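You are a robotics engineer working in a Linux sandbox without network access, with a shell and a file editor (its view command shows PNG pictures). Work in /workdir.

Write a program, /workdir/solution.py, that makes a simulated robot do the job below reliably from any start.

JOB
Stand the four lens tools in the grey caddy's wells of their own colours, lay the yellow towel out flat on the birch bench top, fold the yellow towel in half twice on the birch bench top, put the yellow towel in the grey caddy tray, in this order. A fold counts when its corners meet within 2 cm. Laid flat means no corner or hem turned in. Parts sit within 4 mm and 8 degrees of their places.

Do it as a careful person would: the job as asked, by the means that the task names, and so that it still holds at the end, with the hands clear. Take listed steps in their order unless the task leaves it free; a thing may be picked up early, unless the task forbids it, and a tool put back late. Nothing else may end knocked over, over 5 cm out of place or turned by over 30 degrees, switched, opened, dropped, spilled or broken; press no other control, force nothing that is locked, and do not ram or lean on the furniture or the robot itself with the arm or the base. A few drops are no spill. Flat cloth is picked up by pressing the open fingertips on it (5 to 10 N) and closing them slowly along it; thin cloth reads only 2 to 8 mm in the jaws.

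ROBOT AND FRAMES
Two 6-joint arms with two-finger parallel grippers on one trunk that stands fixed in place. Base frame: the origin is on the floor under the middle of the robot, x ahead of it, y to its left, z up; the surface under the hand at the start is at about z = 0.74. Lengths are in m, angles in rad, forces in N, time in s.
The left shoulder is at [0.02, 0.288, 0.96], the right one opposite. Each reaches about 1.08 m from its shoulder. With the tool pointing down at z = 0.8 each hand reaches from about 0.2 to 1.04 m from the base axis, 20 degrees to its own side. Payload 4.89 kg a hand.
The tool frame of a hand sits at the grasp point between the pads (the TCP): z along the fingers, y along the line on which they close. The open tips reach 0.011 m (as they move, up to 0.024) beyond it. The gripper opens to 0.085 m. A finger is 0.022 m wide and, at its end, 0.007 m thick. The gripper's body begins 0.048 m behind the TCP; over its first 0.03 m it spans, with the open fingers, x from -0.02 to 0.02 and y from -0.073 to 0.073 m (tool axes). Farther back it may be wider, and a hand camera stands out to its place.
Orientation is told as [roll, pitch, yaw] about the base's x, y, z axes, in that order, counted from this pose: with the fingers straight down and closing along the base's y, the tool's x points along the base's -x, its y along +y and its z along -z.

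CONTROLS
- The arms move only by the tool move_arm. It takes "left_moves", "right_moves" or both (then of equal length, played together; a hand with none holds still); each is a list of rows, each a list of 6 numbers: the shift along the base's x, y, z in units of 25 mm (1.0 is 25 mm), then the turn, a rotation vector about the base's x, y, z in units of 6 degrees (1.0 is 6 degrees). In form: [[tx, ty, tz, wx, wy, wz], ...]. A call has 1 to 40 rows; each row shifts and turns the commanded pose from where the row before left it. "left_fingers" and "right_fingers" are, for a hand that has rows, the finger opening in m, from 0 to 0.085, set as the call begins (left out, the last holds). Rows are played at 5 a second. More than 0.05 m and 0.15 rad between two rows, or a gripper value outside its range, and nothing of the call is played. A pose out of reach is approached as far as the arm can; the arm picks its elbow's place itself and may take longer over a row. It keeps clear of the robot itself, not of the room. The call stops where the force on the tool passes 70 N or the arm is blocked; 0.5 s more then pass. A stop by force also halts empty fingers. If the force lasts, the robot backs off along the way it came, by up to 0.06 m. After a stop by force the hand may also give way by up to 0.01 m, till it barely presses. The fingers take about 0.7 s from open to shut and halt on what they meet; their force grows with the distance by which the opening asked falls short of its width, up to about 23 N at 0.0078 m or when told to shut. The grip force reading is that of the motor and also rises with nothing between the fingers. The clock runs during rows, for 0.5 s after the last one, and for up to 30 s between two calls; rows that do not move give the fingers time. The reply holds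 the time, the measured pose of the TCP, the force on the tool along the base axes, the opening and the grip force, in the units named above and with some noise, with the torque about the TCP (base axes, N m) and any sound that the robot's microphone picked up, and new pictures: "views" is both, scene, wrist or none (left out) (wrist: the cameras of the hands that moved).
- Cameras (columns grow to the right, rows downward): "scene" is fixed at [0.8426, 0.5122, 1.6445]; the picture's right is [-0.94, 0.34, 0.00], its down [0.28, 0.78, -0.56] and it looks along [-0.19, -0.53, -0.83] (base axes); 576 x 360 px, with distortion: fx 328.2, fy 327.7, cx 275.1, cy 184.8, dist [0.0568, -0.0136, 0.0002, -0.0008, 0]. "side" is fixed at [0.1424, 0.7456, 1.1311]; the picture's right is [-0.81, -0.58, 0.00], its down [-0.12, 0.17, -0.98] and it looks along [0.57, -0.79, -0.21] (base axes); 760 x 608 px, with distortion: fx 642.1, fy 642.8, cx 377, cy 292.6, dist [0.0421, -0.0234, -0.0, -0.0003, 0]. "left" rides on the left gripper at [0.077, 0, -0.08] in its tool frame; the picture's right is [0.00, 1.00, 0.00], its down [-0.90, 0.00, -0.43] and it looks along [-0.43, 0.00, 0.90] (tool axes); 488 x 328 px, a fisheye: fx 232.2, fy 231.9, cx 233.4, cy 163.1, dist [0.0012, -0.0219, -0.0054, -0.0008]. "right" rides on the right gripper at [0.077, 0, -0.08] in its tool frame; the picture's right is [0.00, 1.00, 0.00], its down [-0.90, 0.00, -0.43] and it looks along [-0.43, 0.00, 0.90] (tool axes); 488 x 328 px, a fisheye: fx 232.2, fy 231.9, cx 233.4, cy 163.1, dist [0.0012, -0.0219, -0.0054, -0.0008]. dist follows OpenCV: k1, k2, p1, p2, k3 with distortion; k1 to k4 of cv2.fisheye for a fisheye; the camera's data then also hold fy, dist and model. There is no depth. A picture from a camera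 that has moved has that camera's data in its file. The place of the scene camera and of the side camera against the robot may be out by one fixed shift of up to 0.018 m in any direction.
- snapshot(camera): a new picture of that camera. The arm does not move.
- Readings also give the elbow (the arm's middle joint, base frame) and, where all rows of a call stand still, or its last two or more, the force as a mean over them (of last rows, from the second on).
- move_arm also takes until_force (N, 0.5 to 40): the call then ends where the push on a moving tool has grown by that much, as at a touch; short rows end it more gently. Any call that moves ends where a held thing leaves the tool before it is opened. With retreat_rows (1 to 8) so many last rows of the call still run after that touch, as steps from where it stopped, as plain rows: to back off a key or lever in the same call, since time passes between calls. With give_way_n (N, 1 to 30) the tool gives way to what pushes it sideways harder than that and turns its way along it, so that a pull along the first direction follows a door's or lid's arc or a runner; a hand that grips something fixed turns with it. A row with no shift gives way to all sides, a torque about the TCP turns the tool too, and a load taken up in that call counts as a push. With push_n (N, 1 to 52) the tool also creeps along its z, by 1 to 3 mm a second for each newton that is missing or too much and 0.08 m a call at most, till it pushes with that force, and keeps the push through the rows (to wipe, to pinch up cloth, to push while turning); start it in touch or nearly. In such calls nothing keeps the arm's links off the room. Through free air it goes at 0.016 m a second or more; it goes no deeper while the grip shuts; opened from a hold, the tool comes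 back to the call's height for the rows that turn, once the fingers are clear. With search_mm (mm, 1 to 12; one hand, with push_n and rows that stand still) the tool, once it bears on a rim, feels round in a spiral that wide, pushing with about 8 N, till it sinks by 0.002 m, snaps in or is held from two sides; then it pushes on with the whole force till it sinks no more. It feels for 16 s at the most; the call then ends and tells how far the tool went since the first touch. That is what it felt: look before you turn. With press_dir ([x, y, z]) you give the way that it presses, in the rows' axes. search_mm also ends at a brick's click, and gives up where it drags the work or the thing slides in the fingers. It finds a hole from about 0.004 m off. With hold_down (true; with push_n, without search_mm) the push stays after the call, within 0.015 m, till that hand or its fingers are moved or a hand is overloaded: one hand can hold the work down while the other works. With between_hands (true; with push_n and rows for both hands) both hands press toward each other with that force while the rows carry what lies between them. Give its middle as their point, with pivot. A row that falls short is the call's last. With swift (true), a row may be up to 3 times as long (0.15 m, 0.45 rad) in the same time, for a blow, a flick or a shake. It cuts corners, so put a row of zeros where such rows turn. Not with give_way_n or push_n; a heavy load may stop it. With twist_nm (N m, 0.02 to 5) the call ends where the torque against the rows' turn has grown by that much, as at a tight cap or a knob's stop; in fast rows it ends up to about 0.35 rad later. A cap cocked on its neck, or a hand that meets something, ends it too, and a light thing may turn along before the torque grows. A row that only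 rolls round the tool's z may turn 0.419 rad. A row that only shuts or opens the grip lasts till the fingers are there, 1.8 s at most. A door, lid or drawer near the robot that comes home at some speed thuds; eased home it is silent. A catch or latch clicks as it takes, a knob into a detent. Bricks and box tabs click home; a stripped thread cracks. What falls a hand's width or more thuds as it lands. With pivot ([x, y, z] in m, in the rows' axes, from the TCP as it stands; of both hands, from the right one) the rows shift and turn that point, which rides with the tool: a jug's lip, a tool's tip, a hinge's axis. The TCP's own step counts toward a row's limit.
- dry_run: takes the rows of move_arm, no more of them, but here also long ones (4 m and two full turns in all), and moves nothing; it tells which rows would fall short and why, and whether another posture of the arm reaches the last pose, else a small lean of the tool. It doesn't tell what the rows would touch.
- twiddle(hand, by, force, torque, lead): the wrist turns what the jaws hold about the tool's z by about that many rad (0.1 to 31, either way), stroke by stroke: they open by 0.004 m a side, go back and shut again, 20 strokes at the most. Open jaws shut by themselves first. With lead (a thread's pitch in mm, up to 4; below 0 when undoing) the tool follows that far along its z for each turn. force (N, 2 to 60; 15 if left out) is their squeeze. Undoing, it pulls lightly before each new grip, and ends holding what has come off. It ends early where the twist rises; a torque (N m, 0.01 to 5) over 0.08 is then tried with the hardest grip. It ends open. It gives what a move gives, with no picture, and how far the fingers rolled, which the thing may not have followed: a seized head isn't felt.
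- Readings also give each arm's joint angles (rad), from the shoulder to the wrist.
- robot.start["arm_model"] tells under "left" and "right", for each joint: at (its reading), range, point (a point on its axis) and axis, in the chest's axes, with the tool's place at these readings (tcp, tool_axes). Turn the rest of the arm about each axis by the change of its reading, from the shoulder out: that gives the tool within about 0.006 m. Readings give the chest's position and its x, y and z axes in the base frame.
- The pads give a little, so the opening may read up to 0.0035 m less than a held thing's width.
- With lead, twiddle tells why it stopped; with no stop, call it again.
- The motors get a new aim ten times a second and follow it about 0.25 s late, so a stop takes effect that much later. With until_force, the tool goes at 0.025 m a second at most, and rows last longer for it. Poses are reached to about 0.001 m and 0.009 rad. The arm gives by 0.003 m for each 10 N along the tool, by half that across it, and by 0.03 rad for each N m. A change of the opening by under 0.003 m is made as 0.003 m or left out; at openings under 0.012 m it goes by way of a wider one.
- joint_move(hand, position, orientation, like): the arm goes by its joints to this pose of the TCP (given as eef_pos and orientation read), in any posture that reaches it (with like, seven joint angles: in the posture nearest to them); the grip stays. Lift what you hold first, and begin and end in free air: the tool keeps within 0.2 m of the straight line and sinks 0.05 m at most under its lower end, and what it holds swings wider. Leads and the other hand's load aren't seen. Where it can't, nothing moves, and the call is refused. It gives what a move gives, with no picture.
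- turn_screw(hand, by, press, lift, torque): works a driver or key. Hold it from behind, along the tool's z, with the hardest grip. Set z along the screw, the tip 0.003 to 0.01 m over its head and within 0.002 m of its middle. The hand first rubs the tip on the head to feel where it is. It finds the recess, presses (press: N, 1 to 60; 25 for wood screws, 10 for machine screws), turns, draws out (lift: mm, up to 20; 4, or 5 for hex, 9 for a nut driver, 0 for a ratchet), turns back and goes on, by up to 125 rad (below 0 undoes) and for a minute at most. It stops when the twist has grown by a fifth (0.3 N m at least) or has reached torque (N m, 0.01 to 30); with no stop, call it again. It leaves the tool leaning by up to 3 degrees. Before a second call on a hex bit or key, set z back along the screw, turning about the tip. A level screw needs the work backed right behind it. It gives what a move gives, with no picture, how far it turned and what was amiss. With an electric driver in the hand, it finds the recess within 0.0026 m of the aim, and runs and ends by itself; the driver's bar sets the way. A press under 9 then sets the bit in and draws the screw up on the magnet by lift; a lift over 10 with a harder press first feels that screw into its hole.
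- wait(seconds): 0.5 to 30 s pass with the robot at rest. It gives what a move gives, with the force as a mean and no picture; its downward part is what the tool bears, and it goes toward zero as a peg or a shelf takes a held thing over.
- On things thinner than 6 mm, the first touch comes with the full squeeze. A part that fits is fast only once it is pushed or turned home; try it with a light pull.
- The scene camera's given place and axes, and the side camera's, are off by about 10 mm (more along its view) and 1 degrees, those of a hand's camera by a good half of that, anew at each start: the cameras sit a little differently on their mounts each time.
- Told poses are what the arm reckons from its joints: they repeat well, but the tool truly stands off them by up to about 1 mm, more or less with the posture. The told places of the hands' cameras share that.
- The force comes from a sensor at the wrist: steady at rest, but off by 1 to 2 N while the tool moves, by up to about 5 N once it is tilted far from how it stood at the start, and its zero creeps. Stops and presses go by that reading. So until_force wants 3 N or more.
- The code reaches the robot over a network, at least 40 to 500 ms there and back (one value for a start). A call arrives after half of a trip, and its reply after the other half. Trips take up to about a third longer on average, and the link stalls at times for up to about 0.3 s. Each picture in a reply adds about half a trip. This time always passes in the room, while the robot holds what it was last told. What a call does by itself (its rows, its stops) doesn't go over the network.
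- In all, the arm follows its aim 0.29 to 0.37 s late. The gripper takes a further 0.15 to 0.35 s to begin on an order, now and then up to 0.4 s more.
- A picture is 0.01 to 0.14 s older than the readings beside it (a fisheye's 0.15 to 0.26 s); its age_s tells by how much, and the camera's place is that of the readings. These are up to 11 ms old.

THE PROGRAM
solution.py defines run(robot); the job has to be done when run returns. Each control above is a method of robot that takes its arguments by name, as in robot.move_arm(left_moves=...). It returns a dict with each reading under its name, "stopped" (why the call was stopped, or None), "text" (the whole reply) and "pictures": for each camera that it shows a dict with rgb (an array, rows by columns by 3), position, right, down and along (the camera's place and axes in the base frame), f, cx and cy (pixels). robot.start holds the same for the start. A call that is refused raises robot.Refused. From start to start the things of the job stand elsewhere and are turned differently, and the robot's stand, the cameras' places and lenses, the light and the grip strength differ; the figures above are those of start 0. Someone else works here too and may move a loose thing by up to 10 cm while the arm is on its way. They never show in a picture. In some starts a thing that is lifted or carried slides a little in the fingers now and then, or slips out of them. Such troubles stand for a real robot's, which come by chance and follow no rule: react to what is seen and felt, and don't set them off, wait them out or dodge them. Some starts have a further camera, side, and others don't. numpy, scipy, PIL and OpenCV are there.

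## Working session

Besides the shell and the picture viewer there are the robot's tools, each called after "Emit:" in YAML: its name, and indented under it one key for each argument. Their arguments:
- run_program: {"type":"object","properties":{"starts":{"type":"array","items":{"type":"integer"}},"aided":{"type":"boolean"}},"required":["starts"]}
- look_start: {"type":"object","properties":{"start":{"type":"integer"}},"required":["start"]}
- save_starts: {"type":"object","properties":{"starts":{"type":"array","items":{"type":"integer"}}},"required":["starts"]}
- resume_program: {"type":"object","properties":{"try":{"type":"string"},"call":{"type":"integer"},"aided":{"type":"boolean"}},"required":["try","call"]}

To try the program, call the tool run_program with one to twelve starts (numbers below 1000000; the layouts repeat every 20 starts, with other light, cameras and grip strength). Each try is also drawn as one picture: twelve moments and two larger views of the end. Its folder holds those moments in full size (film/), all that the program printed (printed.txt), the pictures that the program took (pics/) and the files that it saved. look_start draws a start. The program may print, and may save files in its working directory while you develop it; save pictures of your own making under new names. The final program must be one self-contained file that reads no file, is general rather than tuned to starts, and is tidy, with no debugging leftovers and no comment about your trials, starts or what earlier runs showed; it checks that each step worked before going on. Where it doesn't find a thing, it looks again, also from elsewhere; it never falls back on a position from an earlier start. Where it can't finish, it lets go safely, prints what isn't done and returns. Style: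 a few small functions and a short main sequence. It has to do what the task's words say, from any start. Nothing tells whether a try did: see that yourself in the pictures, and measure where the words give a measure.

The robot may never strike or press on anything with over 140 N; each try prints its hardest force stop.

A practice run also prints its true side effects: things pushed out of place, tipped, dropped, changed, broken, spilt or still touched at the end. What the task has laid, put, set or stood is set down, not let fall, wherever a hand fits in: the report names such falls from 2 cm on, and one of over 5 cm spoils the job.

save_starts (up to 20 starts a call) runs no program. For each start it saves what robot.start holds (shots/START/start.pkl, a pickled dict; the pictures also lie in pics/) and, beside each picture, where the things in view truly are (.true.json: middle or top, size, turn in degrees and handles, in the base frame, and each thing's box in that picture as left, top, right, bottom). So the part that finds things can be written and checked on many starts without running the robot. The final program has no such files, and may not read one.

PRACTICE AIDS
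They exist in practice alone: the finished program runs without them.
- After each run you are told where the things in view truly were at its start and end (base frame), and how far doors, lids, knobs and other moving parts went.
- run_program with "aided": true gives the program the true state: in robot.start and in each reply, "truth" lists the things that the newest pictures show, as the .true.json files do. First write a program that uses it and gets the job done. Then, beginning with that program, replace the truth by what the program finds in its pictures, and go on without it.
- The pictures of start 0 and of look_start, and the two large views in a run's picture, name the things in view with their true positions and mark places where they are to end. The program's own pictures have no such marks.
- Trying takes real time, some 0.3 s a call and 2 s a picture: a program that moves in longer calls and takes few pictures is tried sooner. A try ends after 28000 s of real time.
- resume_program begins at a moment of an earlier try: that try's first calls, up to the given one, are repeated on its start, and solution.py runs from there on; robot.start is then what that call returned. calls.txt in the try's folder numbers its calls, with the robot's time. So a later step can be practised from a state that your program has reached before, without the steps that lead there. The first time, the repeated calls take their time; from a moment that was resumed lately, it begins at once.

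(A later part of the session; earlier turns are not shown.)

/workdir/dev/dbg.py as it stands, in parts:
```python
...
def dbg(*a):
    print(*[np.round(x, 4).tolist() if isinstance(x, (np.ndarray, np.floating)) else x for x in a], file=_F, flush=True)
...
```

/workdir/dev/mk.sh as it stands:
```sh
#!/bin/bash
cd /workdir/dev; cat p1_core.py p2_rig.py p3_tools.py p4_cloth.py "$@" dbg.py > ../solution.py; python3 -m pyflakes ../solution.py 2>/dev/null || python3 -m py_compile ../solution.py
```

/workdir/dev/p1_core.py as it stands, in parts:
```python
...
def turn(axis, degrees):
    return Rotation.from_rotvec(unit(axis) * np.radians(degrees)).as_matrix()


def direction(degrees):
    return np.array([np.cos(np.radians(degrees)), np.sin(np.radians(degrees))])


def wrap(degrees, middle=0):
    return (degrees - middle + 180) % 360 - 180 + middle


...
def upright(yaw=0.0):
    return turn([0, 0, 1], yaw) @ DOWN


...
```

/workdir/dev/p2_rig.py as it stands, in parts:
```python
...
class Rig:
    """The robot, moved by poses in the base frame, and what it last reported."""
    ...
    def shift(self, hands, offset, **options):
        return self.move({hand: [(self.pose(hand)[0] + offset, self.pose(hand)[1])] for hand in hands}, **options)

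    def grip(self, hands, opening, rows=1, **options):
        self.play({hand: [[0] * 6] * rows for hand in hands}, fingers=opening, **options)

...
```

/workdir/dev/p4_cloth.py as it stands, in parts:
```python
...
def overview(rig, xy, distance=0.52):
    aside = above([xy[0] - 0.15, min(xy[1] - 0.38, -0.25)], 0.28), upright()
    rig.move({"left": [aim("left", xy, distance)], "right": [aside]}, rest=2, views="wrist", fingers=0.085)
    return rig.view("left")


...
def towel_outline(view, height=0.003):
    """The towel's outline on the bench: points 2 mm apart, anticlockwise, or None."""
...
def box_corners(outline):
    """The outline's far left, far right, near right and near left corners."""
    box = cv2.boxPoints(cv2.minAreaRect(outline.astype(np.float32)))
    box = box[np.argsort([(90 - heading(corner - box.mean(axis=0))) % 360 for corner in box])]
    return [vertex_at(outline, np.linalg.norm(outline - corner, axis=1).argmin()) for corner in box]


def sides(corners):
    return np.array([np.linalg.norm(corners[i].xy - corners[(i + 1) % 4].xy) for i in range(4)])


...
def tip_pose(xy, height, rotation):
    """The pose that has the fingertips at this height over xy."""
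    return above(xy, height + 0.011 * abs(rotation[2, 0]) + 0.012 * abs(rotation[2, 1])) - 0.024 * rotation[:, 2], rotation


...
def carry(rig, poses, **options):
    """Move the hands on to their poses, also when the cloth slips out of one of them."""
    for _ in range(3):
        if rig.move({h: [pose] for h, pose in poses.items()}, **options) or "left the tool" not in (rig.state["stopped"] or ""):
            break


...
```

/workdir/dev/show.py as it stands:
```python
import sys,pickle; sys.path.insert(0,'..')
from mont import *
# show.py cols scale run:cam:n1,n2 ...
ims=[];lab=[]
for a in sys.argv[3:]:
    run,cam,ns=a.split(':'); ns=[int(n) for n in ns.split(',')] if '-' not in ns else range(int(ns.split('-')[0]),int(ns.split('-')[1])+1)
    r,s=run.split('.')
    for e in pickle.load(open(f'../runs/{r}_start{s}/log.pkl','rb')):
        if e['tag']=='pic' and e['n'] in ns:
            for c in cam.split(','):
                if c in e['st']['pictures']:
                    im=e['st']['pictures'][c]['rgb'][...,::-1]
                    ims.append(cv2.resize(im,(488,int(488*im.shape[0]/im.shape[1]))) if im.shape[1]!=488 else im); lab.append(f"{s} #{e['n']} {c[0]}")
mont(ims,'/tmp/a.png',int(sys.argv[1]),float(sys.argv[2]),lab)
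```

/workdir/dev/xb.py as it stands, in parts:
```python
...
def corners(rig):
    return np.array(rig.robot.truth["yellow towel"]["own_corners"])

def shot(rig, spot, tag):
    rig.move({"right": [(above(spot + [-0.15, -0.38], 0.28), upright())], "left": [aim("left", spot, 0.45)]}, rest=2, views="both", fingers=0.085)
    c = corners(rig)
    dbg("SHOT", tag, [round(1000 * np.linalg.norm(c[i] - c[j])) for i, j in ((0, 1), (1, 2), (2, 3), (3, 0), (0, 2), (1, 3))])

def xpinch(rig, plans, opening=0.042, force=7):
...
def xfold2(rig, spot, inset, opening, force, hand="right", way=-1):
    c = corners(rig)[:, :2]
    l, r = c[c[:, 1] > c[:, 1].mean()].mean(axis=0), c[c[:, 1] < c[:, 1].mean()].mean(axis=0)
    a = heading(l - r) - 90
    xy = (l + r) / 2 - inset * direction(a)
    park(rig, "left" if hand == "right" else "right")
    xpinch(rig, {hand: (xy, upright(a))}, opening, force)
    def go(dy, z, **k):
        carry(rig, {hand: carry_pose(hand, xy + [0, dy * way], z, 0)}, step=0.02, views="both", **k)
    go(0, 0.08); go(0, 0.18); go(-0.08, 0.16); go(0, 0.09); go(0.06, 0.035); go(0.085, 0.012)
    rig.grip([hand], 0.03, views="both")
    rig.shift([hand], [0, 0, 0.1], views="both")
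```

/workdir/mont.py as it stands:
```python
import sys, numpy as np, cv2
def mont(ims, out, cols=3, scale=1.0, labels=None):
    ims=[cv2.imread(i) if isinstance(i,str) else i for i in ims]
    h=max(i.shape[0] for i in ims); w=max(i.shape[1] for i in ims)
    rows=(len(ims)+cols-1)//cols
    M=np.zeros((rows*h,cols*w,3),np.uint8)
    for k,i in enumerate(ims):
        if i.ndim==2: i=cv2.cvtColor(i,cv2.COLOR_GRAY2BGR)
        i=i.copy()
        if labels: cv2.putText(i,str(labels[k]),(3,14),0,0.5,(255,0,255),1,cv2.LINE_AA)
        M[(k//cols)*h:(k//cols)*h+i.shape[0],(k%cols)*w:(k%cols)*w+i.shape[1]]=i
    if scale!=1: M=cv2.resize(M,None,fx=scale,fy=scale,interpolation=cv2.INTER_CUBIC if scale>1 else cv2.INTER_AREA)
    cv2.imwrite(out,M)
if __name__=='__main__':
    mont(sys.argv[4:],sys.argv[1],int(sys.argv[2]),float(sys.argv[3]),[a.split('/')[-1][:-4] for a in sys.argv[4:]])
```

Emit:
resume_program:
  try: "011_start8"
  call: 109
  aided: true

```text
start 8: the program ran to its end; ended at 315 s after 16 calls; force stops 0; side effects: none; picture: runs/012_start8/film.png
truly, at the start (base frame, m): blue spray bottle middle [0.616, -0.183, 0.787], turned 16.0 degrees; red blower middle [0.58, 0.147, 0.796], turned 15.0 degrees; green swab tube middle [0.636, -0.287, 0.78], turned -158.0 degrees; orange brush middle [0.598, -0.082, 0.781], turned -56.0 degrees; yellow towel middle [0.769, 0.212, 0.759], its own corners [[0.795, 0.225, 0.745], [0.88, 0.221, 0.757], [0.708, 0.121, 0.741], [0.648, 0.191, 0.741]], 26% lying open; birch bench top top [0.902, 0.35, 0.74], turned -90.0 degrees; grey caddy tray top [0.845, -0.15, 0.744], turned -90.0 degrees; grey caddy middle [0.817, -0.15, 0.753], turned -90.0 degrees; teal t-shirt middle [0.792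, 0.563, 0.784], its own corners (two of the hem, then the upper outer ends) [[0.698, 0.555, 0.743], [0.802, 0.581, 0.742], [0.711, 0.434, 0.752], [0.723, 0.622, 0.741]], the middle of its top edge [0.902, 0.531, 0.745], 12% lying open
truly, at the end (base frame, m): blue spray bottle middle [0.704, -0.067, 0.791], turned 16.0 degrees; red blower middle [0.705, -0.127, 0.8], turned -30.0 degrees; green swab tube middle [0.642, -0.171, 0.753], turned -147.0 degrees; orange brush middle [0.704, -0.237, 0.785], turned -63.0 degrees; yellow towel middle [0.77, 0.154, 0.748], its own corners [[0.845, 0.228, 0.744], [0.835, 0.244, 0.743], [0.83, 0.241, 0.741], [0.83, 0.218, 0.741]], 26% lying open; birch bench top top [0.902, 0.35, 0.74], turned -90.0 degrees; grey caddy tray top [0.845, -0.15, 0.744], turned -90.0 degrees; grey caddy middle [0.817, -0.15, 0.753], turned -90.0 degrees
```

```bash
cd /workdir/dev; cut -c1-200 ../runs/012_start8/dbg.txt ; python3 show.py 4 0.75 012.8:left:6,7,8,9,10,11,12,13,14,15,16 012.8:scene:8,9,10,11,13
```

```text
#1 t=283.9 r=3 3 L [0.7967, 0.19, 1.0982] [0, 9, 0] F[-0.8, 0.1, 0.0] w0.0853/0 R [0.6099, -0.1901, 1.0197] [0, 0, 0] F[0.0, -0.4, -0.4] w0.0853/0 {'views': 'both', 'right_fingers': 0.085, 'left_finge
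      towel [[0.846, 0.339, 0.742], [0.842, 0.341, 0.741], [0.844, 0.027, 0.741], [0.846, 0.032, 0.741]] 0.756 0.5
SHOT fold1 [5, 314, 5, 307, 312, 309]
#2 t=286.3 r=5 7 R [0.4997, -0.4796, 1.0101] [0, 0, 0] F[0.0, -0.4, -0.4] w0.0853/0 {}
#3 t=288.7 r=8 8 L [0.7746, 0.184, 0.7944] [0, 0, 0] F[-0.4, -0.8, 0.3] w0.0605/0 {'left_fingers': 0.06}
#4 t=289.9 r=10 2 L [0.7745, 0.1853, 0.7713] [0, 0, 0] F[-0.3, -0.1, 0.2] w0.0605/0 {'views': 'wrist'}
#5 t=291.4 r=13 3 L [0.7746, 0.1852, 0.7609] [0, 0, 0] F[-0.7, 0.1, 3.7] w0.0605/0 {'push_n': 10, 'press_dir': [0, 0, -1]}
#6 t=295.1 r=27 3 L [0.7756, 0.1847, 0.7664] [0, 0, 0] F[0.4, -1.8, 9.1] w0.0057/26 {'push_n': 10, 'press_dir': [0, 0, -1], 'views': 'wrist', 'left_fingers': 0.0}
      towel [[0.847, 0.313, 0.742], [0.843, 0.321, 0.741], [0.844, 0.046, 0.741], [0.846, 0.051, 0.741]] 0.784 0.43
#7 t=297.0 r=35 2 L [0.7747, 0.1848, 0.7813] [0, 0, 0] F[-0.4, 0.1, -0.4] w0.0032/35 {'views': 'both'}
      towel [[0.847, 0.311, 0.742], [0.843, 0.321, 0.741], [0.841, 0.051, 0.741], [0.843, 0.056, 0.741]] 0.797 0.41
#8 t=299.0 r=44 4 L [0.7748, 0.1847, 0.844] [0, 0, 0] F[0.0, 0.0, -0.6] w0.0032/35 {'views': 'both'}
      towel [[0.852, 0.269, 0.742], [0.845, 0.281, 0.741], [0.832, 0.083, 0.741], [0.834, 0.088, 0.741]] 0.851 0.3
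#9 t=301.2 r=52 6 L [0.7744, 0.1848, 0.9443] [0, 0, 0] F[-0.4, 0.3, -0.7] w0.0032/34 {'views': 'both'}
      towel [[0.84, 0.197, 0.79], [0.83, 0.194, 0.77], [0.825, 0.187, 0.771], [0.821, 0.165, 0.781]] 0.943 0.08
#10 t=303.1 r=60 5 L [0.7748, 0.2641, 0.9238] [0, 0, 0] F[-0.1, -0.3, -0.3] w0.0032/34 {'views': 'both'}
      towel [[0.841, 0.278, 0.77], [0.832, 0.275, 0.751], [0.827, 0.268, 0.751], [0.823, 0.246, 0.761]] 0.922 0.08
#11 t=305.3 r=70 6 L [0.7751, 0.1841, 0.8543] [0, 0, 0] F[-0.6, 0.4, -0.1] w0.0032/35 {'views': 'both'}
      towel [[0.839, 0.248, 0.742], [0.831, 0.261, 0.743], [0.826, 0.257, 0.741], [0.827, 0.224, 0.741]] 0.853 0.15
#12 t=307.3 r=80 5 L [0.7747, 0.1249, 0.7992] [0, 0, 0] F[-0.6, -0.1, -0.3] w0.0032/35 {'views': 'both'}
      towel [[0.84, 0.249, 0.742], [0.831, 0.262, 0.743], [0.827, 0.258, 0.741], [0.828, 0.226, 0.741]] 0.798 0.23
#13 t=308.7 r=87 2 L [0.7737, 0.099, 0.7751] [0, 0, 0] F[-0.2, 0.2, 0.2] w0.0032/35 {'views': 'both'}
      towel [[0.844, 0.228, 0.744], [0.834, 0.243, 0.743], [0.829, 0.24, 0.741], [0.83, 0.217, 0.741]] 0.778 0.24
#14 t=310.5 r=95 1 L [0.7737, 0.0991, 0.7753] [0, 0, 0] F[-0.3, -0.1, 0.1] w0.0305/0 {'views': 'both', 'left_fingers': 0.03}
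      towel [[0.845, 0.229, 0.744], [0.835, 0.245, 0.743], [0.83, 0.241, 0.741], [0.83, 0.218, 0.741]] 0.775 0.25
#15 t=312.1 r=101 3 L [0.7739, 0.0993, 0.8755] [0, 0, 0] F[0.0, -0.1, -0.5] w0.0305/0 {'views': 'both'}
      towel [[0.845, 0.228, 0.744], [0.835, 0.244, 0.743], [0.83, 0.241, 0.741], [0.83, 0.218, 0.741]] 0.769 0.26
#16 t=314.9 r=107 9 L [0.7968, 0.1904, 1.0981] [0, 9, 0] F[-0.6, -0.1, 0.3] w0.0853/0 R [0.6096, -0.1897, 1.0195] [0, 0, 0] F[0.0, -0.3, -0.3] w0.0853/0 {'views': 'both', 'right_fingers': 0.085, 'left
SHOT fold2 [19, 6, 23, 18, 20, 27]
```

View /tmp/a.png

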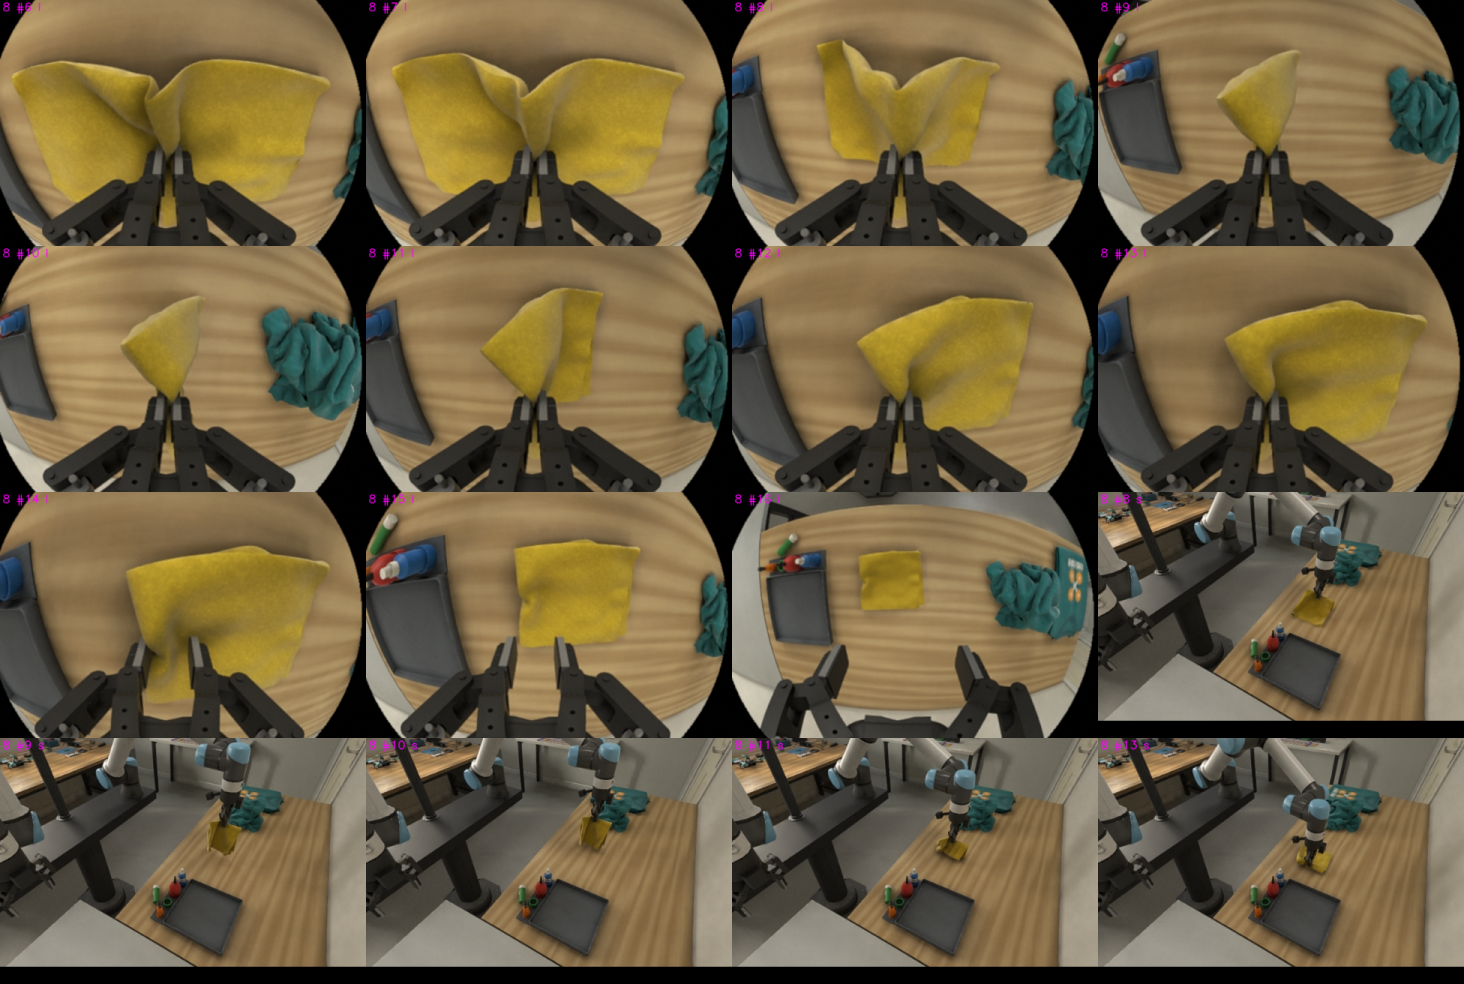

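```bash
cd /workdir/dev; cat > x3.py <<'E'
def run(robot):
    rig = Rig(robot)
    spot = np.array([0.76, 0.19])
    xfold2(rig, spot, 0.13, 0.04, 10, "left")
    shot(rig, spot, "fold2")
E
./mk.sh xb.py x3.py
```

```text
(no output)
```

Emit:
resume_program:
  try: "011_start8"
  call: 109
  aided: true

```text
start 8: the program ran to its end; ended at 315 s after 15 calls; force stops 0; side effects: none; picture: runs/013_start8/film.png
truly, at the start (base frame, m): blue spray bottle middle [0.616, -0.183, 0.787], turned 16.0 degrees; red blower middle [0.58, 0.147, 0.796], turned 15.0 degrees; green swab tube middle [0.636, -0.287, 0.78], turned -158.0 degrees; orange brush middle [0.598, -0.082, 0.781], turned -56.0 degrees; yellow towel middle [0.769, 0.212, 0.759], its own corners [[0.795, 0.225, 0.745], [0.88, 0.221, 0.757], [0.708, 0.121, 0.741], [0.648, 0.191, 0.741]], 26% lying open; birch bench top top [0.902, 0.35, 0.74], turned -90.0 degrees; grey caddy tray top [0.845, -0.15, 0.744], turned -90.0 degrees; grey caddy middle [0.817, -0.15, 0.753], turned -90.0 degrees; teal t-shirt middle [0.792, 0.563, 0.784], its own corners (two of the hem, then the upper outer ends) [[0.698, 0.555, 0.743], [0.802, 0.581, 0.742], [0.711, 0.434, 0.752], [0.723, 0.622, 0.741]], the middle of its top edge [0.902, 0.531, 0.745], 12% lying open
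truly, at the end (base frame, m): blue spray bottle middle [0.704, -0.067, 0.791], turned 16.0 degrees; red blower middle [0.705, -0.127, 0.8], turned -30.0 degrees; green swab tube middle [0.642, -0.171, 0.753], turned -147.0 degrees; orange brush middle [0.704, -0.237, 0.785], turned -63.0 degrees; yellow towel middle [0.752, 0.17, 0.75], its own corners [[0.773, 0.217, 0.741], [0.75, 0.185, 0.741], [0.767, 0.175, 0.741], [0.779, 0.185, 0.741]], 23% lying open; birch bench top top [0.902, 0.35, 0.74], turned -90.0 degrees; grey caddy tray top [0.845, -0.15, 0.744], turned -90.0 degrees; grey caddy middle [0.817, -0.15, 0.753], turned -90.0 degrees
```

```bash
cd /workdir/dev; sed -i 's/0.13, 0.04, 10/0.095, 0.032, 10/' x3.py; ./mk.sh xb.py x3.py
```

```text
(no output)
```

Emit:
resume_program:
  try: "011_start8"
  call: 109
  aided: true

```text
start 8: the program ran to its end; ended at 315 s after 15 calls; force stops 0; side effects: none; picture: runs/014_start8/film.png
truly, at the start (base frame, m): blue spray bottle middle [0.616, -0.183, 0.787], turned 16.0 degrees; red blower middle [0.58, 0.147, 0.796], turned 15.0 degrees; green swab tube middle [0.636, -0.287, 0.78], turned -158.0 degrees; orange brush middle [0.598, -0.082, 0.781], turned -56.0 degrees; yellow towel middle [0.769, 0.212, 0.759], its own corners [[0.795, 0.225, 0.745], [0.88, 0.221, 0.757], [0.708, 0.121, 0.741], [0.648, 0.191, 0.741]], 26% lying open; birch bench top top [0.902, 0.35, 0.74], turned -90.0 degrees; grey caddy tray top [0.845, -0.15, 0.744], turned -90.0 degrees; grey caddy middle [0.817, -0.15, 0.753], turned -90.0 degrees; teal t-shirt middle [0.792, 0.563, 0.784], its own corners (two of the hem, then the upper outer ends) [[0.698, 0.555, 0.743], [0.802,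 0.581, 0.742], [0.711, 0.434, 0.752], [0.723, 0.622, 0.741]], the middle of its top edge [0.902, 0.531, 0.745], 12% lying open
truly, at the end (base frame, m): blue spray bottle middle [0.704, -0.067, 0.791], turned 16.0 degrees; red blower middle [0.705, -0.127, 0.8], turned -30.0 degrees; green swab tube middle [0.642, -0.171, 0.753], turned -147.0 degrees; orange brush middle [0.704, -0.237, 0.785], turned -63.0 degrees; yellow towel middle [0.773, 0.18, 0.743], its own corners [[0.845, 0.337, 0.742], [0.841, 0.34, 0.741], [0.844, 0.027, 0.741], [0.845, 0.032, 0.741]], 50% lying open; birch bench top top [0.902, 0.35, 0.74], turned -90.0 degrees; grey caddy tray top [0.845, -0.15, 0.744], turned -90.0 degrees; grey caddy middle [0.817, -0.15, 0.753], turned -90.0 degrees
```

```bash
cd /workdir/dev; for r in 013 014; do grep -E "towel|SHOT|^#(5|6) " ../runs/${r}_start8/dbg.txt | cut -c1-140; done; python3 show.py 4 0.75 013.8:left:6,7,8,10,11,12,14,15 014.8:left:6,7,8,10,11,12,14,15
```

```text
      towel [[0.846, 0.339, 0.742], [0.842, 0.341, 0.741], [0.844, 0.027, 0.741], [0.846, 0.032, 0.741]] 0.756 0.5
#5 t=296.0 r=31 3 L [0.7161, 0.1833, 0.7662] [0, 0, 0] F[0.5, -1.8, 10.2] w0.0065/9 {'push_n': 10, 'press_dir': [0, 0, -1], 'views': 'wrist'
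      towel [[0.835, 0.337, 0.742], [0.831, 0.339, 0.741], [0.834, 0.031, 0.741], [0.836, 0.036, 0.741]] 0.757 0.47
#6 t=297.4 r=40 2 L [0.7149, 0.1848, 0.7814] [0, 0, 0] F[-0.2, -0.3, -0.9] w0.0059/9 {'views': 'both'}
      towel [[0.836, 0.337, 0.742], [0.831, 0.339, 0.741], [0.831, 0.033, 0.741], [0.833, 0.038, 0.741]] 0.769 0.47
      towel [[0.823, 0.306, 0.742], [0.819, 0.309, 0.741], [0.814, 0.059, 0.741], [0.816, 0.064, 0.741]] 0.831 0.37
      towel [[0.755, 0.158, 0.743], [0.756, 0.152, 0.742], [0.771, 0.145, 0.741], [0.777, 0.145, 0.754]] 0.932 0.11
      towel [[0.751, 0.208, 0.741], [0.756, 0.19, 0.741], [0.774, 0.187, 0.741], [0.78, 0.21, 0.741]] 0.912 0.12
      towel [[0.749, 0.208, 0.742], [0.756, 0.19, 0.741], [0.775, 0.185, 0.741], [0.785, 0.203, 0.741]] 0.842 0.13
      towel [[0.748, 0.208, 0.741], [0.753, 0.187, 0.741], [0.773, 0.183, 0.741], [0.781, 0.196, 0.741]] 0.798 0.17
      towel [[0.773, 0.217, 0.741], [0.75, 0.185, 0.741], [0.767, 0.175, 0.741], [0.779, 0.185, 0.741]] 0.78 0.22
SHOT fold2 [39, 20, 16, 33, 42, 29]
      towel [[0.846, 0.339, 0.742], [0.842, 0.341, 0.741], [0.844, 0.027, 0.741], [0.846, 0.032, 0.741]] 0.756 0.5
#5 t=296.0 r=50 3 L [0.75, 0.1845, 0.7661] [0, -1, 0] F[0.2, -0.1, 10.4] w0.0065/4 {'push_n': 10, 'press_dir': [0, 0, -1], 'views': 'wrist',
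      towel [[0.844, 0.336, 0.742], [0.84, 0.339, 0.741], [0.844, 0.028, 0.741], [0.845, 0.032, 0.741]] 0.756 0.5
#6 t=297.2 r=58 2 L [0.7494, 0.1844, 0.7816] [0, -1, 0] F[-0.5, 0.4, -0.2] w0.0000/21 {'views': 'both'} stopped in row 2 (left hand): the he
      towel [[0.845, 0.337, 0.742], [0.841, 0.34, 0.741], [0.844, 0.027, 0.741], [0.845, 0.032, 0.741]] 0.756 0.5
SHOT fold2 [5, 313, 5, 305, 310, 308]
```

View /tmp/a.png

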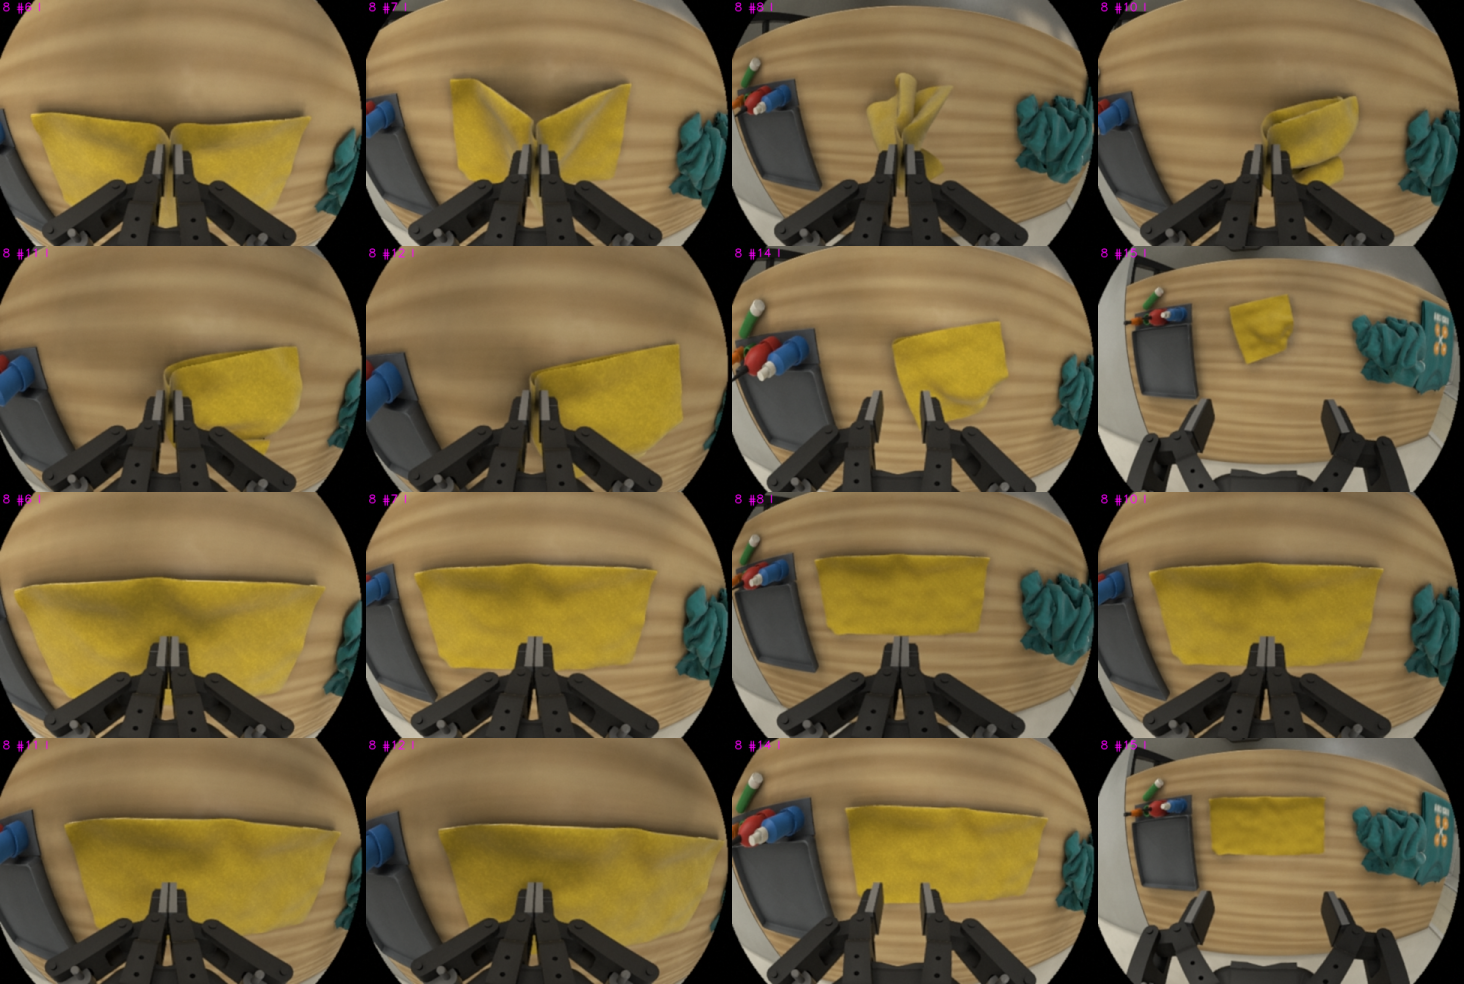

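```bash
cd /workdir/dev; cat > x3.py <<'E'
def run(robot):
    rig = Rig(robot)
    spot = np.array([0.76, 0.19])
    xfold2(rig, spot, 0.065, 0.082, 10, "left")
E
sed -i 's/^    park(rig, "left" if hand == "right" else "right")$//' xb.py; ./mk.sh xb.py x3.py
```

```text
(no output)
```

Emit:
resume_program:
  try: "011_start8"
  call: 109
  aided: true

```text
start 8: the program ran to its end; ended at 311 s after 13 calls; force stops 0; side effects: none; picture: runs/015_start8/film.png
truly, at the start (base frame, m): blue spray bottle middle [0.616, -0.183, 0.787], turned 16.0 degrees; red blower middle [0.58, 0.147, 0.796], turned 15.0 degrees; green swab tube middle [0.636, -0.287, 0.78], turned -158.0 degrees; orange brush middle [0.598, -0.082, 0.781], turned -56.0 degrees; yellow towel middle [0.769, 0.212, 0.759], its own corners [[0.795, 0.225, 0.745], [0.88, 0.221, 0.757], [0.708, 0.121, 0.741], [0.648, 0.191, 0.741]], 26% lying open; birch bench top top [0.902, 0.35, 0.74], turned -90.0 degrees; grey caddy tray top [0.845, -0.15, 0.744], turned -90.0 degrees; grey caddy middle [0.817, -0.15, 0.753], turned -90.0 degrees; teal t-shirt middle [0.792, 0.563, 0.784], its own corners (two of the hem, then the upper outer ends) [[0.698, 0.555, 0.743], [0.802, 0.581, 0.742], [0.711, 0.434, 0.752], [0.723, 0.622, 0.741]], the middle of its top edge [0.902, 0.531, 0.745], 12% lying open
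truly, at the end (base frame, m): blue spray bottle middle [0.704, -0.067, 0.791], turned 16.0 degrees; red blower middle [0.705, -0.127, 0.8], turned -30.0 degrees; green swab tube middle [0.642, -0.171, 0.753], turned -147.0 degrees; orange brush middle [0.704, -0.237, 0.785], turned -63.0 degrees; yellow towel middle [0.774, 0.145, 0.745], its own corners [[0.851, 0.226, 0.744], [0.849, 0.224, 0.743], [0.838, 0.224, 0.741], [0.847, 0.206, 0.744]], 27% lying open; birch bench top top [0.902, 0.35, 0.74], turned -90.0 degrees; grey caddy tray top [0.845, -0.15, 0.744], turned -90.0 degrees; grey caddy middle [0.817, -0.15, 0.753], turned -90.0 degrees
```

```bash
cd /workdir/dev; sed -i 's/0.065, 0.082, 10/0.05, 0.065, 16/' x3.py; ./mk.sh xb.py x3.py
```

```text
(no output)
```

Emit:
resume_program:
  try: "011_start8"
  call: 109
  aided: true

```text
start 8: the program ran to its end; ended at 308 s after 13 calls; force stops 0; side effects: none; picture: runs/016_start8/film.png
truly, at the start (base frame, m): blue spray bottle middle [0.616, -0.183, 0.787], turned 16.0 degrees; red blower middle [0.58, 0.147, 0.796], turned 15.0 degrees; green swab tube middle [0.636, -0.287, 0.78], turned -158.0 degrees; orange brush middle [0.598, -0.082, 0.781], turned -56.0 degrees; yellow towel middle [0.769, 0.212, 0.759], its own corners [[0.795, 0.225, 0.745], [0.88, 0.221, 0.757], [0.708, 0.121, 0.741], [0.648, 0.191, 0.741]], 26% lying open; birch bench top top [0.902, 0.35, 0.74], turned -90.0 degrees; grey caddy tray top [0.845, -0.15, 0.744], turned -90.0 degrees; grey caddy middle [0.817, -0.15, 0.753], turned -90.0 degrees; teal t-shirt middle [0.792, 0.563, 0.784], its own corners (two of the hem, then the upper outer ends) [[0.698, 0.555, 0.743], [0.802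, 0.581, 0.742], [0.711, 0.434, 0.752], [0.723, 0.622, 0.741]], the middle of its top edge [0.902, 0.531, 0.745], 12% lying open
truly, at the end (base frame, m): blue spray bottle middle [0.704, -0.067, 0.791], turned 16.0 degrees; red blower middle [0.705, -0.127, 0.8], turned -30.0 degrees; green swab tube middle [0.642, -0.171, 0.753], turned -147.0 degrees; orange brush middle [0.704, -0.237, 0.785], turned -63.0 degrees; yellow towel middle [0.783, 0.181, 0.756], its own corners [[0.886, 0.204, 0.741], [0.824, 0.313, 0.741], [0.788, 0.071, 0.741], [0.821, 0.238, 0.75]], 28% lying open; birch bench top top [0.902, 0.35, 0.74], turned -90.0 degrees; grey caddy tray top [0.845, -0.15, 0.744], turned -90.0 degrees; grey caddy middle [0.817, -0.15, 0.753], turned -90.0 degrees
```

```bash
cd /workdir/dev; for r in 015 016; do grep -E "towel|SHOT|^#(4|5|7) " ../runs/${r}_start8/dbg.txt | cut -c1-140; done; python3 show.py 4 0.75 015.8:left:4,5,6,7,9,11,12,13 016.8:left:4,5,6,7,9,11,12,13
```

```text
      towel [[0.846, 0.339, 0.742], [0.842, 0.341, 0.741], [0.844, 0.027, 0.741], [0.846, 0.032, 0.741]] 0.756 0.5
#4 t=293.8 r=45 3 L [0.7812, 0.1835, 0.7662] [0, 0, 0] F[-0.2, -2.5, 10.0] w0.0041/12 {'push_n': 10, 'press_dir': [0, 0, -1], 'views': 'wris
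      towel [[0.848, 0.308, 0.742], [0.843, 0.31, 0.741], [0.846, 0.058, 0.741], [0.848, 0.062, 0.741]] 0.781 0.39
#5 t=295.1 r=54 2 L [0.7799, 0.1852, 0.7792] [0, 0, 0] F[-0.1, -0.2, -0.5] w0.0041/12 {'views': 'both'}
      towel [[0.847, 0.308, 0.742], [0.843, 0.31, 0.741], [0.845, 0.062, 0.741], [0.847, 0.067, 0.741]] 0.788 0.39
      towel [[0.856, 0.255, 0.742], [0.852, 0.257, 0.741], [0.846, 0.105, 0.741], [0.847, 0.11, 0.741]] 0.85 0.26
#7 t=298.8 r=83 5 L [0.7792, 0.1842, 0.9429] [0, 0, 0] F[-0.2, -0.3, -0.7] w0.0041/12 {'views': 'both'}
      towel [[0.846, 0.211, 0.796], [0.844, 0.202, 0.794], [0.837, 0.192, 0.79], [0.843, 0.166, 0.799]] 0.947 0.08
      towel [[0.848, 0.289, 0.776], [0.844, 0.282, 0.774], [0.837, 0.273, 0.77], [0.843, 0.248, 0.779]] 0.928 0.07
      towel [[0.854, 0.239, 0.741], [0.849, 0.23, 0.743], [0.839, 0.227, 0.741], [0.846, 0.207, 0.743]] 0.858 0.14
      towel [[0.852, 0.24, 0.741], [0.848, 0.231, 0.743], [0.839, 0.228, 0.741], [0.847, 0.209, 0.744]] 0.804 0.21
      towel [[0.851, 0.226, 0.744], [0.849, 0.224, 0.742], [0.838, 0.224, 0.741], [0.847, 0.206, 0.743]] 0.783 0.23
      towel [[0.851, 0.226, 0.744], [0.849, 0.224, 0.743], [0.838, 0.224, 0.741], [0.847, 0.206, 0.744]] 0.778 0.26
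      towel [[0.846, 0.339, 0.742], [0.842, 0.341, 0.741], [0.844, 0.027, 0.741], [0.846, 0.032, 0.741]] 0.756 0.5
#4 t=291.6 r=44 3 L [0.7966, 0.1827, 0.7662] [0, 0, 0] F[1.0, -3.9, 16.3] w0.0100/32 {'push_n': 16, 'press_dir': [0, 0, -1], 'views': 'wrist
      towel [[0.86, 0.304, 0.741], [0.851, 0.317, 0.741], [0.851, 0.049, 0.741], [0.853, 0.054, 0.741]] 0.764 0.43
#5 t=292.9 r=59 2 L [0.7939, 0.1847, 0.7769] [0, 0, 0] F[-0.2, -0.2, -0.4] w0.0089/28 {'views': 'both'}
      towel [[0.86, 0.306, 0.741], [0.851, 0.32, 0.741], [0.851, 0.049, 0.741], [0.853, 0.054, 0.741]] 0.777 0.44
      towel [[0.873, 0.247, 0.741], [0.853, 0.307, 0.744], [0.854, 0.059, 0.741], [0.863, 0.098, 0.741]] 0.841 0.38
#7 t=296.6 r=87 5 L [0.7942, 0.1843, 0.9432] [0, 0, 0] F[0.1, 0.2, -0.5] w0.0089/28 {'views': 'both'}
      towel [[0.852, 0.203, 0.801], [0.83, 0.308, 0.744], [0.842, 0.059, 0.741], [0.824, 0.197, 0.779]] 0.938 0.23
      towel [[0.852, 0.269, 0.78], [0.833, 0.313, 0.743], [0.78, 0.079, 0.741], [0.824, 0.267, 0.76]] 0.92 0.24
      towel [[0.857, 0.243, 0.742], [0.833, 0.314, 0.743], [0.786, 0.073, 0.741], [0.826, 0.252, 0.743]] 0.849 0.27
      towel [[0.875, 0.229, 0.741], [0.831, 0.314, 0.742], [0.788, 0.072, 0.741], [0.819, 0.25, 0.751]] 0.806 0.27
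      towel [[0.88, 0.205, 0.741], [0.818, 0.312, 0.741], [0.788, 0.071, 0.741], [0.821, 0.237, 0.75]] 0.816 0.25
      towel [[0.885, 0.205, 0.741], [0.823, 0.313, 0.741], [0.788, 0.071, 0.741], [0.82, 0.238, 0.75]] 0.811 0.27
      towel [[0.886, 0.204, 0.741], [0.824, 0.313, 0.741], [0.788, 0.071, 0.741], [0.821, 0.238, 0.75]] 0.809 0.28
```

View /tmp/a.png

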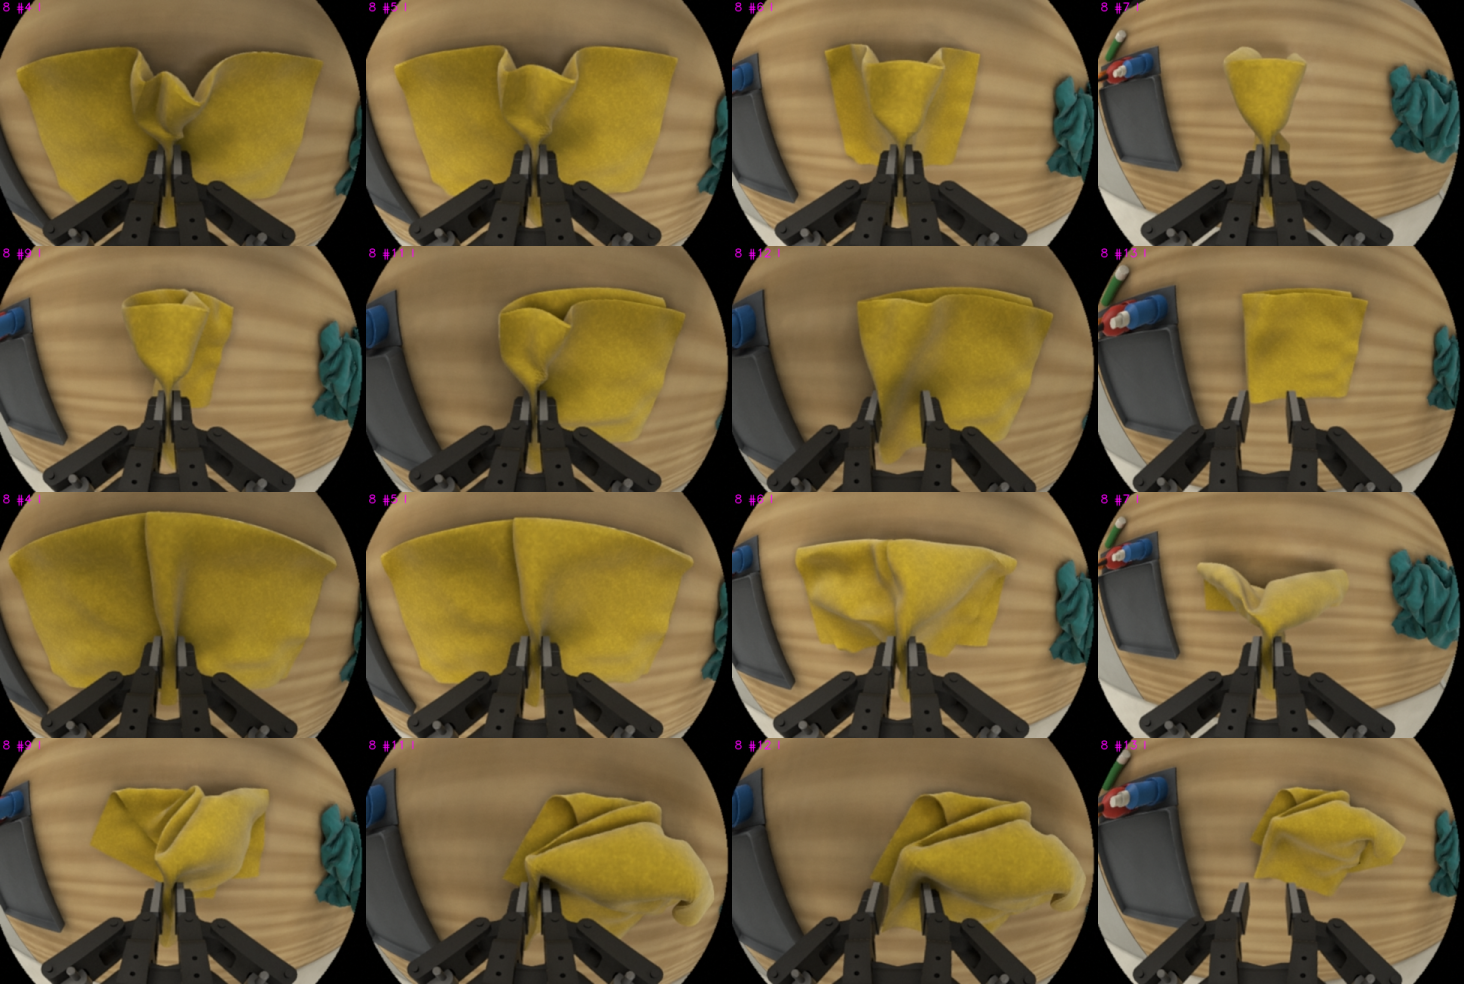

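```bash
cd /workdir/dev; tail -2 ../runs/015_start8/calls.txt; cat >> xb.py <<'E'

def xmove(rig, hand, edge, outward, opening, length, lean=0, force=8):
    d = direction(outward); yaw = wrap(outward - 90) if abs(wrap(outward - 90)) < 100 else wrap(outward + 90)
    xy = edge - (opening / 2 - 0.005) * d
    xpinch(rig, {hand: (xy, upright(yaw))}, opening, force)
    def go(s, z, tilt=0):
        carry(rig, {hand: tip_pose(xy + s * d, z, turn([-d[1], d[0], 0], tilt) @ upright(yaw))}, step=0.02, views="both")
    go(-0.03, 0.09); go(-0.06, length + 0.03); go(-length + 0.02, length); go(-length / 2, length / 2 + 0.01, lean / 2); go(-0.01, 0.03, lean); go(0.01, 0.012, lean)
    rig.grip([hand], 0.04 if not lean else 0.025, views="both")
    rig.shift([hand], [0, 0, 0.1], views="both")
    c = corners(rig)
    dbg("SHOT", [round(1000 * np.linalg.norm(c[i] - c[j])) for i, j in ((0, 1), (1, 2), (2, 3), (3, 0), (0, 2), (1, 3))])
E
cat > x3.py <<'E'
def run(robot):
    rig = Rig(robot)
    o = towel_outline(overview(rig, np.array([0.76, 0.16]), 0.35))
    fl, fr, nr, nl = cs = box_corners(o)
    dbg(sides(cs), [c.xy for c in cs])
    xmove(rig, "left", (fr.xy + nr.xy) / 2 - [0, 0.004], -90, 0.055, 0.135)
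E
./mk.sh xb.py x3.py
```

```text
121 308.8 s move_arm
122 310.4 s move_arm
```

Emit:
resume_program:
  try: "015_start8"
  call: 122
  aided: true

```text
start 8: the program ran to its end; ended at 336 s after 14 calls; force stops 0; side effects: none; picture: runs/017_start8/film.png
truly, at the start (base frame, m): blue spray bottle middle [0.616, -0.183, 0.787], turned 16.0 degrees; red blower middle [0.58, 0.147, 0.796], turned 15.0 degrees; green swab tube middle [0.636, -0.287, 0.78], turned -158.0 degrees; orange brush middle [0.598, -0.082, 0.781], turned -56.0 degrees; yellow towel middle [0.769, 0.212, 0.759], its own corners [[0.795, 0.225, 0.745], [0.88, 0.221, 0.757], [0.708, 0.121, 0.741], [0.648, 0.191, 0.741]], 26% lying open; birch bench top top [0.902, 0.35, 0.74], turned -90.0 degrees; grey caddy tray top [0.845, -0.15, 0.744], turned -90.0 degrees; grey caddy middle [0.817, -0.15, 0.753], turned -90.0 degrees; teal t-shirt middle [0.792, 0.563, 0.784], its own corners (two of the hem, then the upper outer ends) [[0.698, 0.555, 0.743], [0.802, 0.581, 0.742], [0.711, 0.434, 0.752], [0.723, 0.622, 0.741]], the middle of its top edge [0.902, 0.531, 0.745], 12% lying open
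truly, at the end (base frame, m): blue spray bottle middle [0.704, -0.067, 0.791], turned 16.0 degrees; red blower middle [0.705, -0.127, 0.8], turned -30.0 degrees; green swab tube middle [0.642, -0.171, 0.753], turned -147.0 degrees; orange brush middle [0.704, -0.237, 0.785], turned -63.0 degrees; yellow towel middle [0.775, 0.126, 0.748], its own corners [[0.86, 0.198, 0.742], [0.852, 0.195, 0.742], [0.85, 0.192, 0.741], [0.824, 0.159, 0.747]], 26% lying open; birch bench top top [0.902, 0.35, 0.74], turned -90.0 degrees; grey caddy tray top [0.845, -0.15, 0.744], turned -90.0 degrees; grey caddy middle [0.817, -0.15, 0.753], turned -90.0 degrees
```

```bash
cd /workdir/dev; sed -i 's/^    xmove.*/    xmove(rig, "left", np.array([0.851, 0.226]), 45, 0.06, 0.19)/' x3.py; ./mk.sh xb.py x3.py
```

```text
(no output)
```

Emit:
resume_program:
  try: "015_start8"
  call: 122
  aided: true

```text
start 8: the program ran to its end; ended at 338 s after 14 calls; force stops 0; side effects: none; picture: runs/018_start8/film.png
truly, at the start (base frame, m): blue spray bottle middle [0.616, -0.183, 0.787], turned 16.0 degrees; red blower middle [0.58, 0.147, 0.796], turned 15.0 degrees; green swab tube middle [0.636, -0.287, 0.78], turned -158.0 degrees; orange brush middle [0.598, -0.082, 0.781], turned -56.0 degrees; yellow towel middle [0.769, 0.212, 0.759], its own corners [[0.795, 0.225, 0.745], [0.88, 0.221, 0.757], [0.708, 0.121, 0.741], [0.648, 0.191, 0.741]], 26% lying open; birch bench top top [0.902, 0.35, 0.74], turned -90.0 degrees; grey caddy tray top [0.845, -0.15, 0.744], turned -90.0 degrees; grey caddy middle [0.817, -0.15, 0.753], turned -90.0 degrees; teal t-shirt middle [0.792, 0.563, 0.784], its own corners (two of the hem, then the upper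 outer ends) [[0.698, 0.555, 0.743], [0.802, 0.581, 0.742], [0.711, 0.434, 0.752], [0.723, 0.622, 0.741]], the middle of its top edge [0.902, 0.531, 0.745], 12% lying open
truly, at the end (base frame, m): blue spray bottle middle [0.704, -0.067, 0.791], turned 16.0 degrees; red blower middle [0.705, -0.127, 0.8], turned -30.0 degrees; green swab tube middle [0.642, -0.171, 0.753], turned -147.0 degrees; orange brush middle [0.704, -0.237, 0.785], turned -63.0 degrees; yellow towel middle [0.787, 0.146, 0.748], its own corners [[0.86, 0.234, 0.741], [0.865, 0.231, 0.741], [0.86, 0.164, 0.742], [0.865, 0.142, 0.745]], 29% lying open; birch bench top top [0.902, 0.35, 0.74], turned -90.0 degrees; grey caddy tray top [0.845, -0.15, 0.744], turned -90.0 degrees; grey caddy middle [0.817, -0.15, 0.753], turned -90.0 degrees; teal t-shirt middle [0.792, 0.563, 0.784], its own corners (two of the hem, then the upper outer ends) [[0.698, 0.555, 0.743], [0.802, 0.581, 0.742], [0.711, 0.434, 0.752], [0.723, 0.622, 0.741]], the middle of its top edge [0.902, 0.531, 0.745], 12% lying open
```

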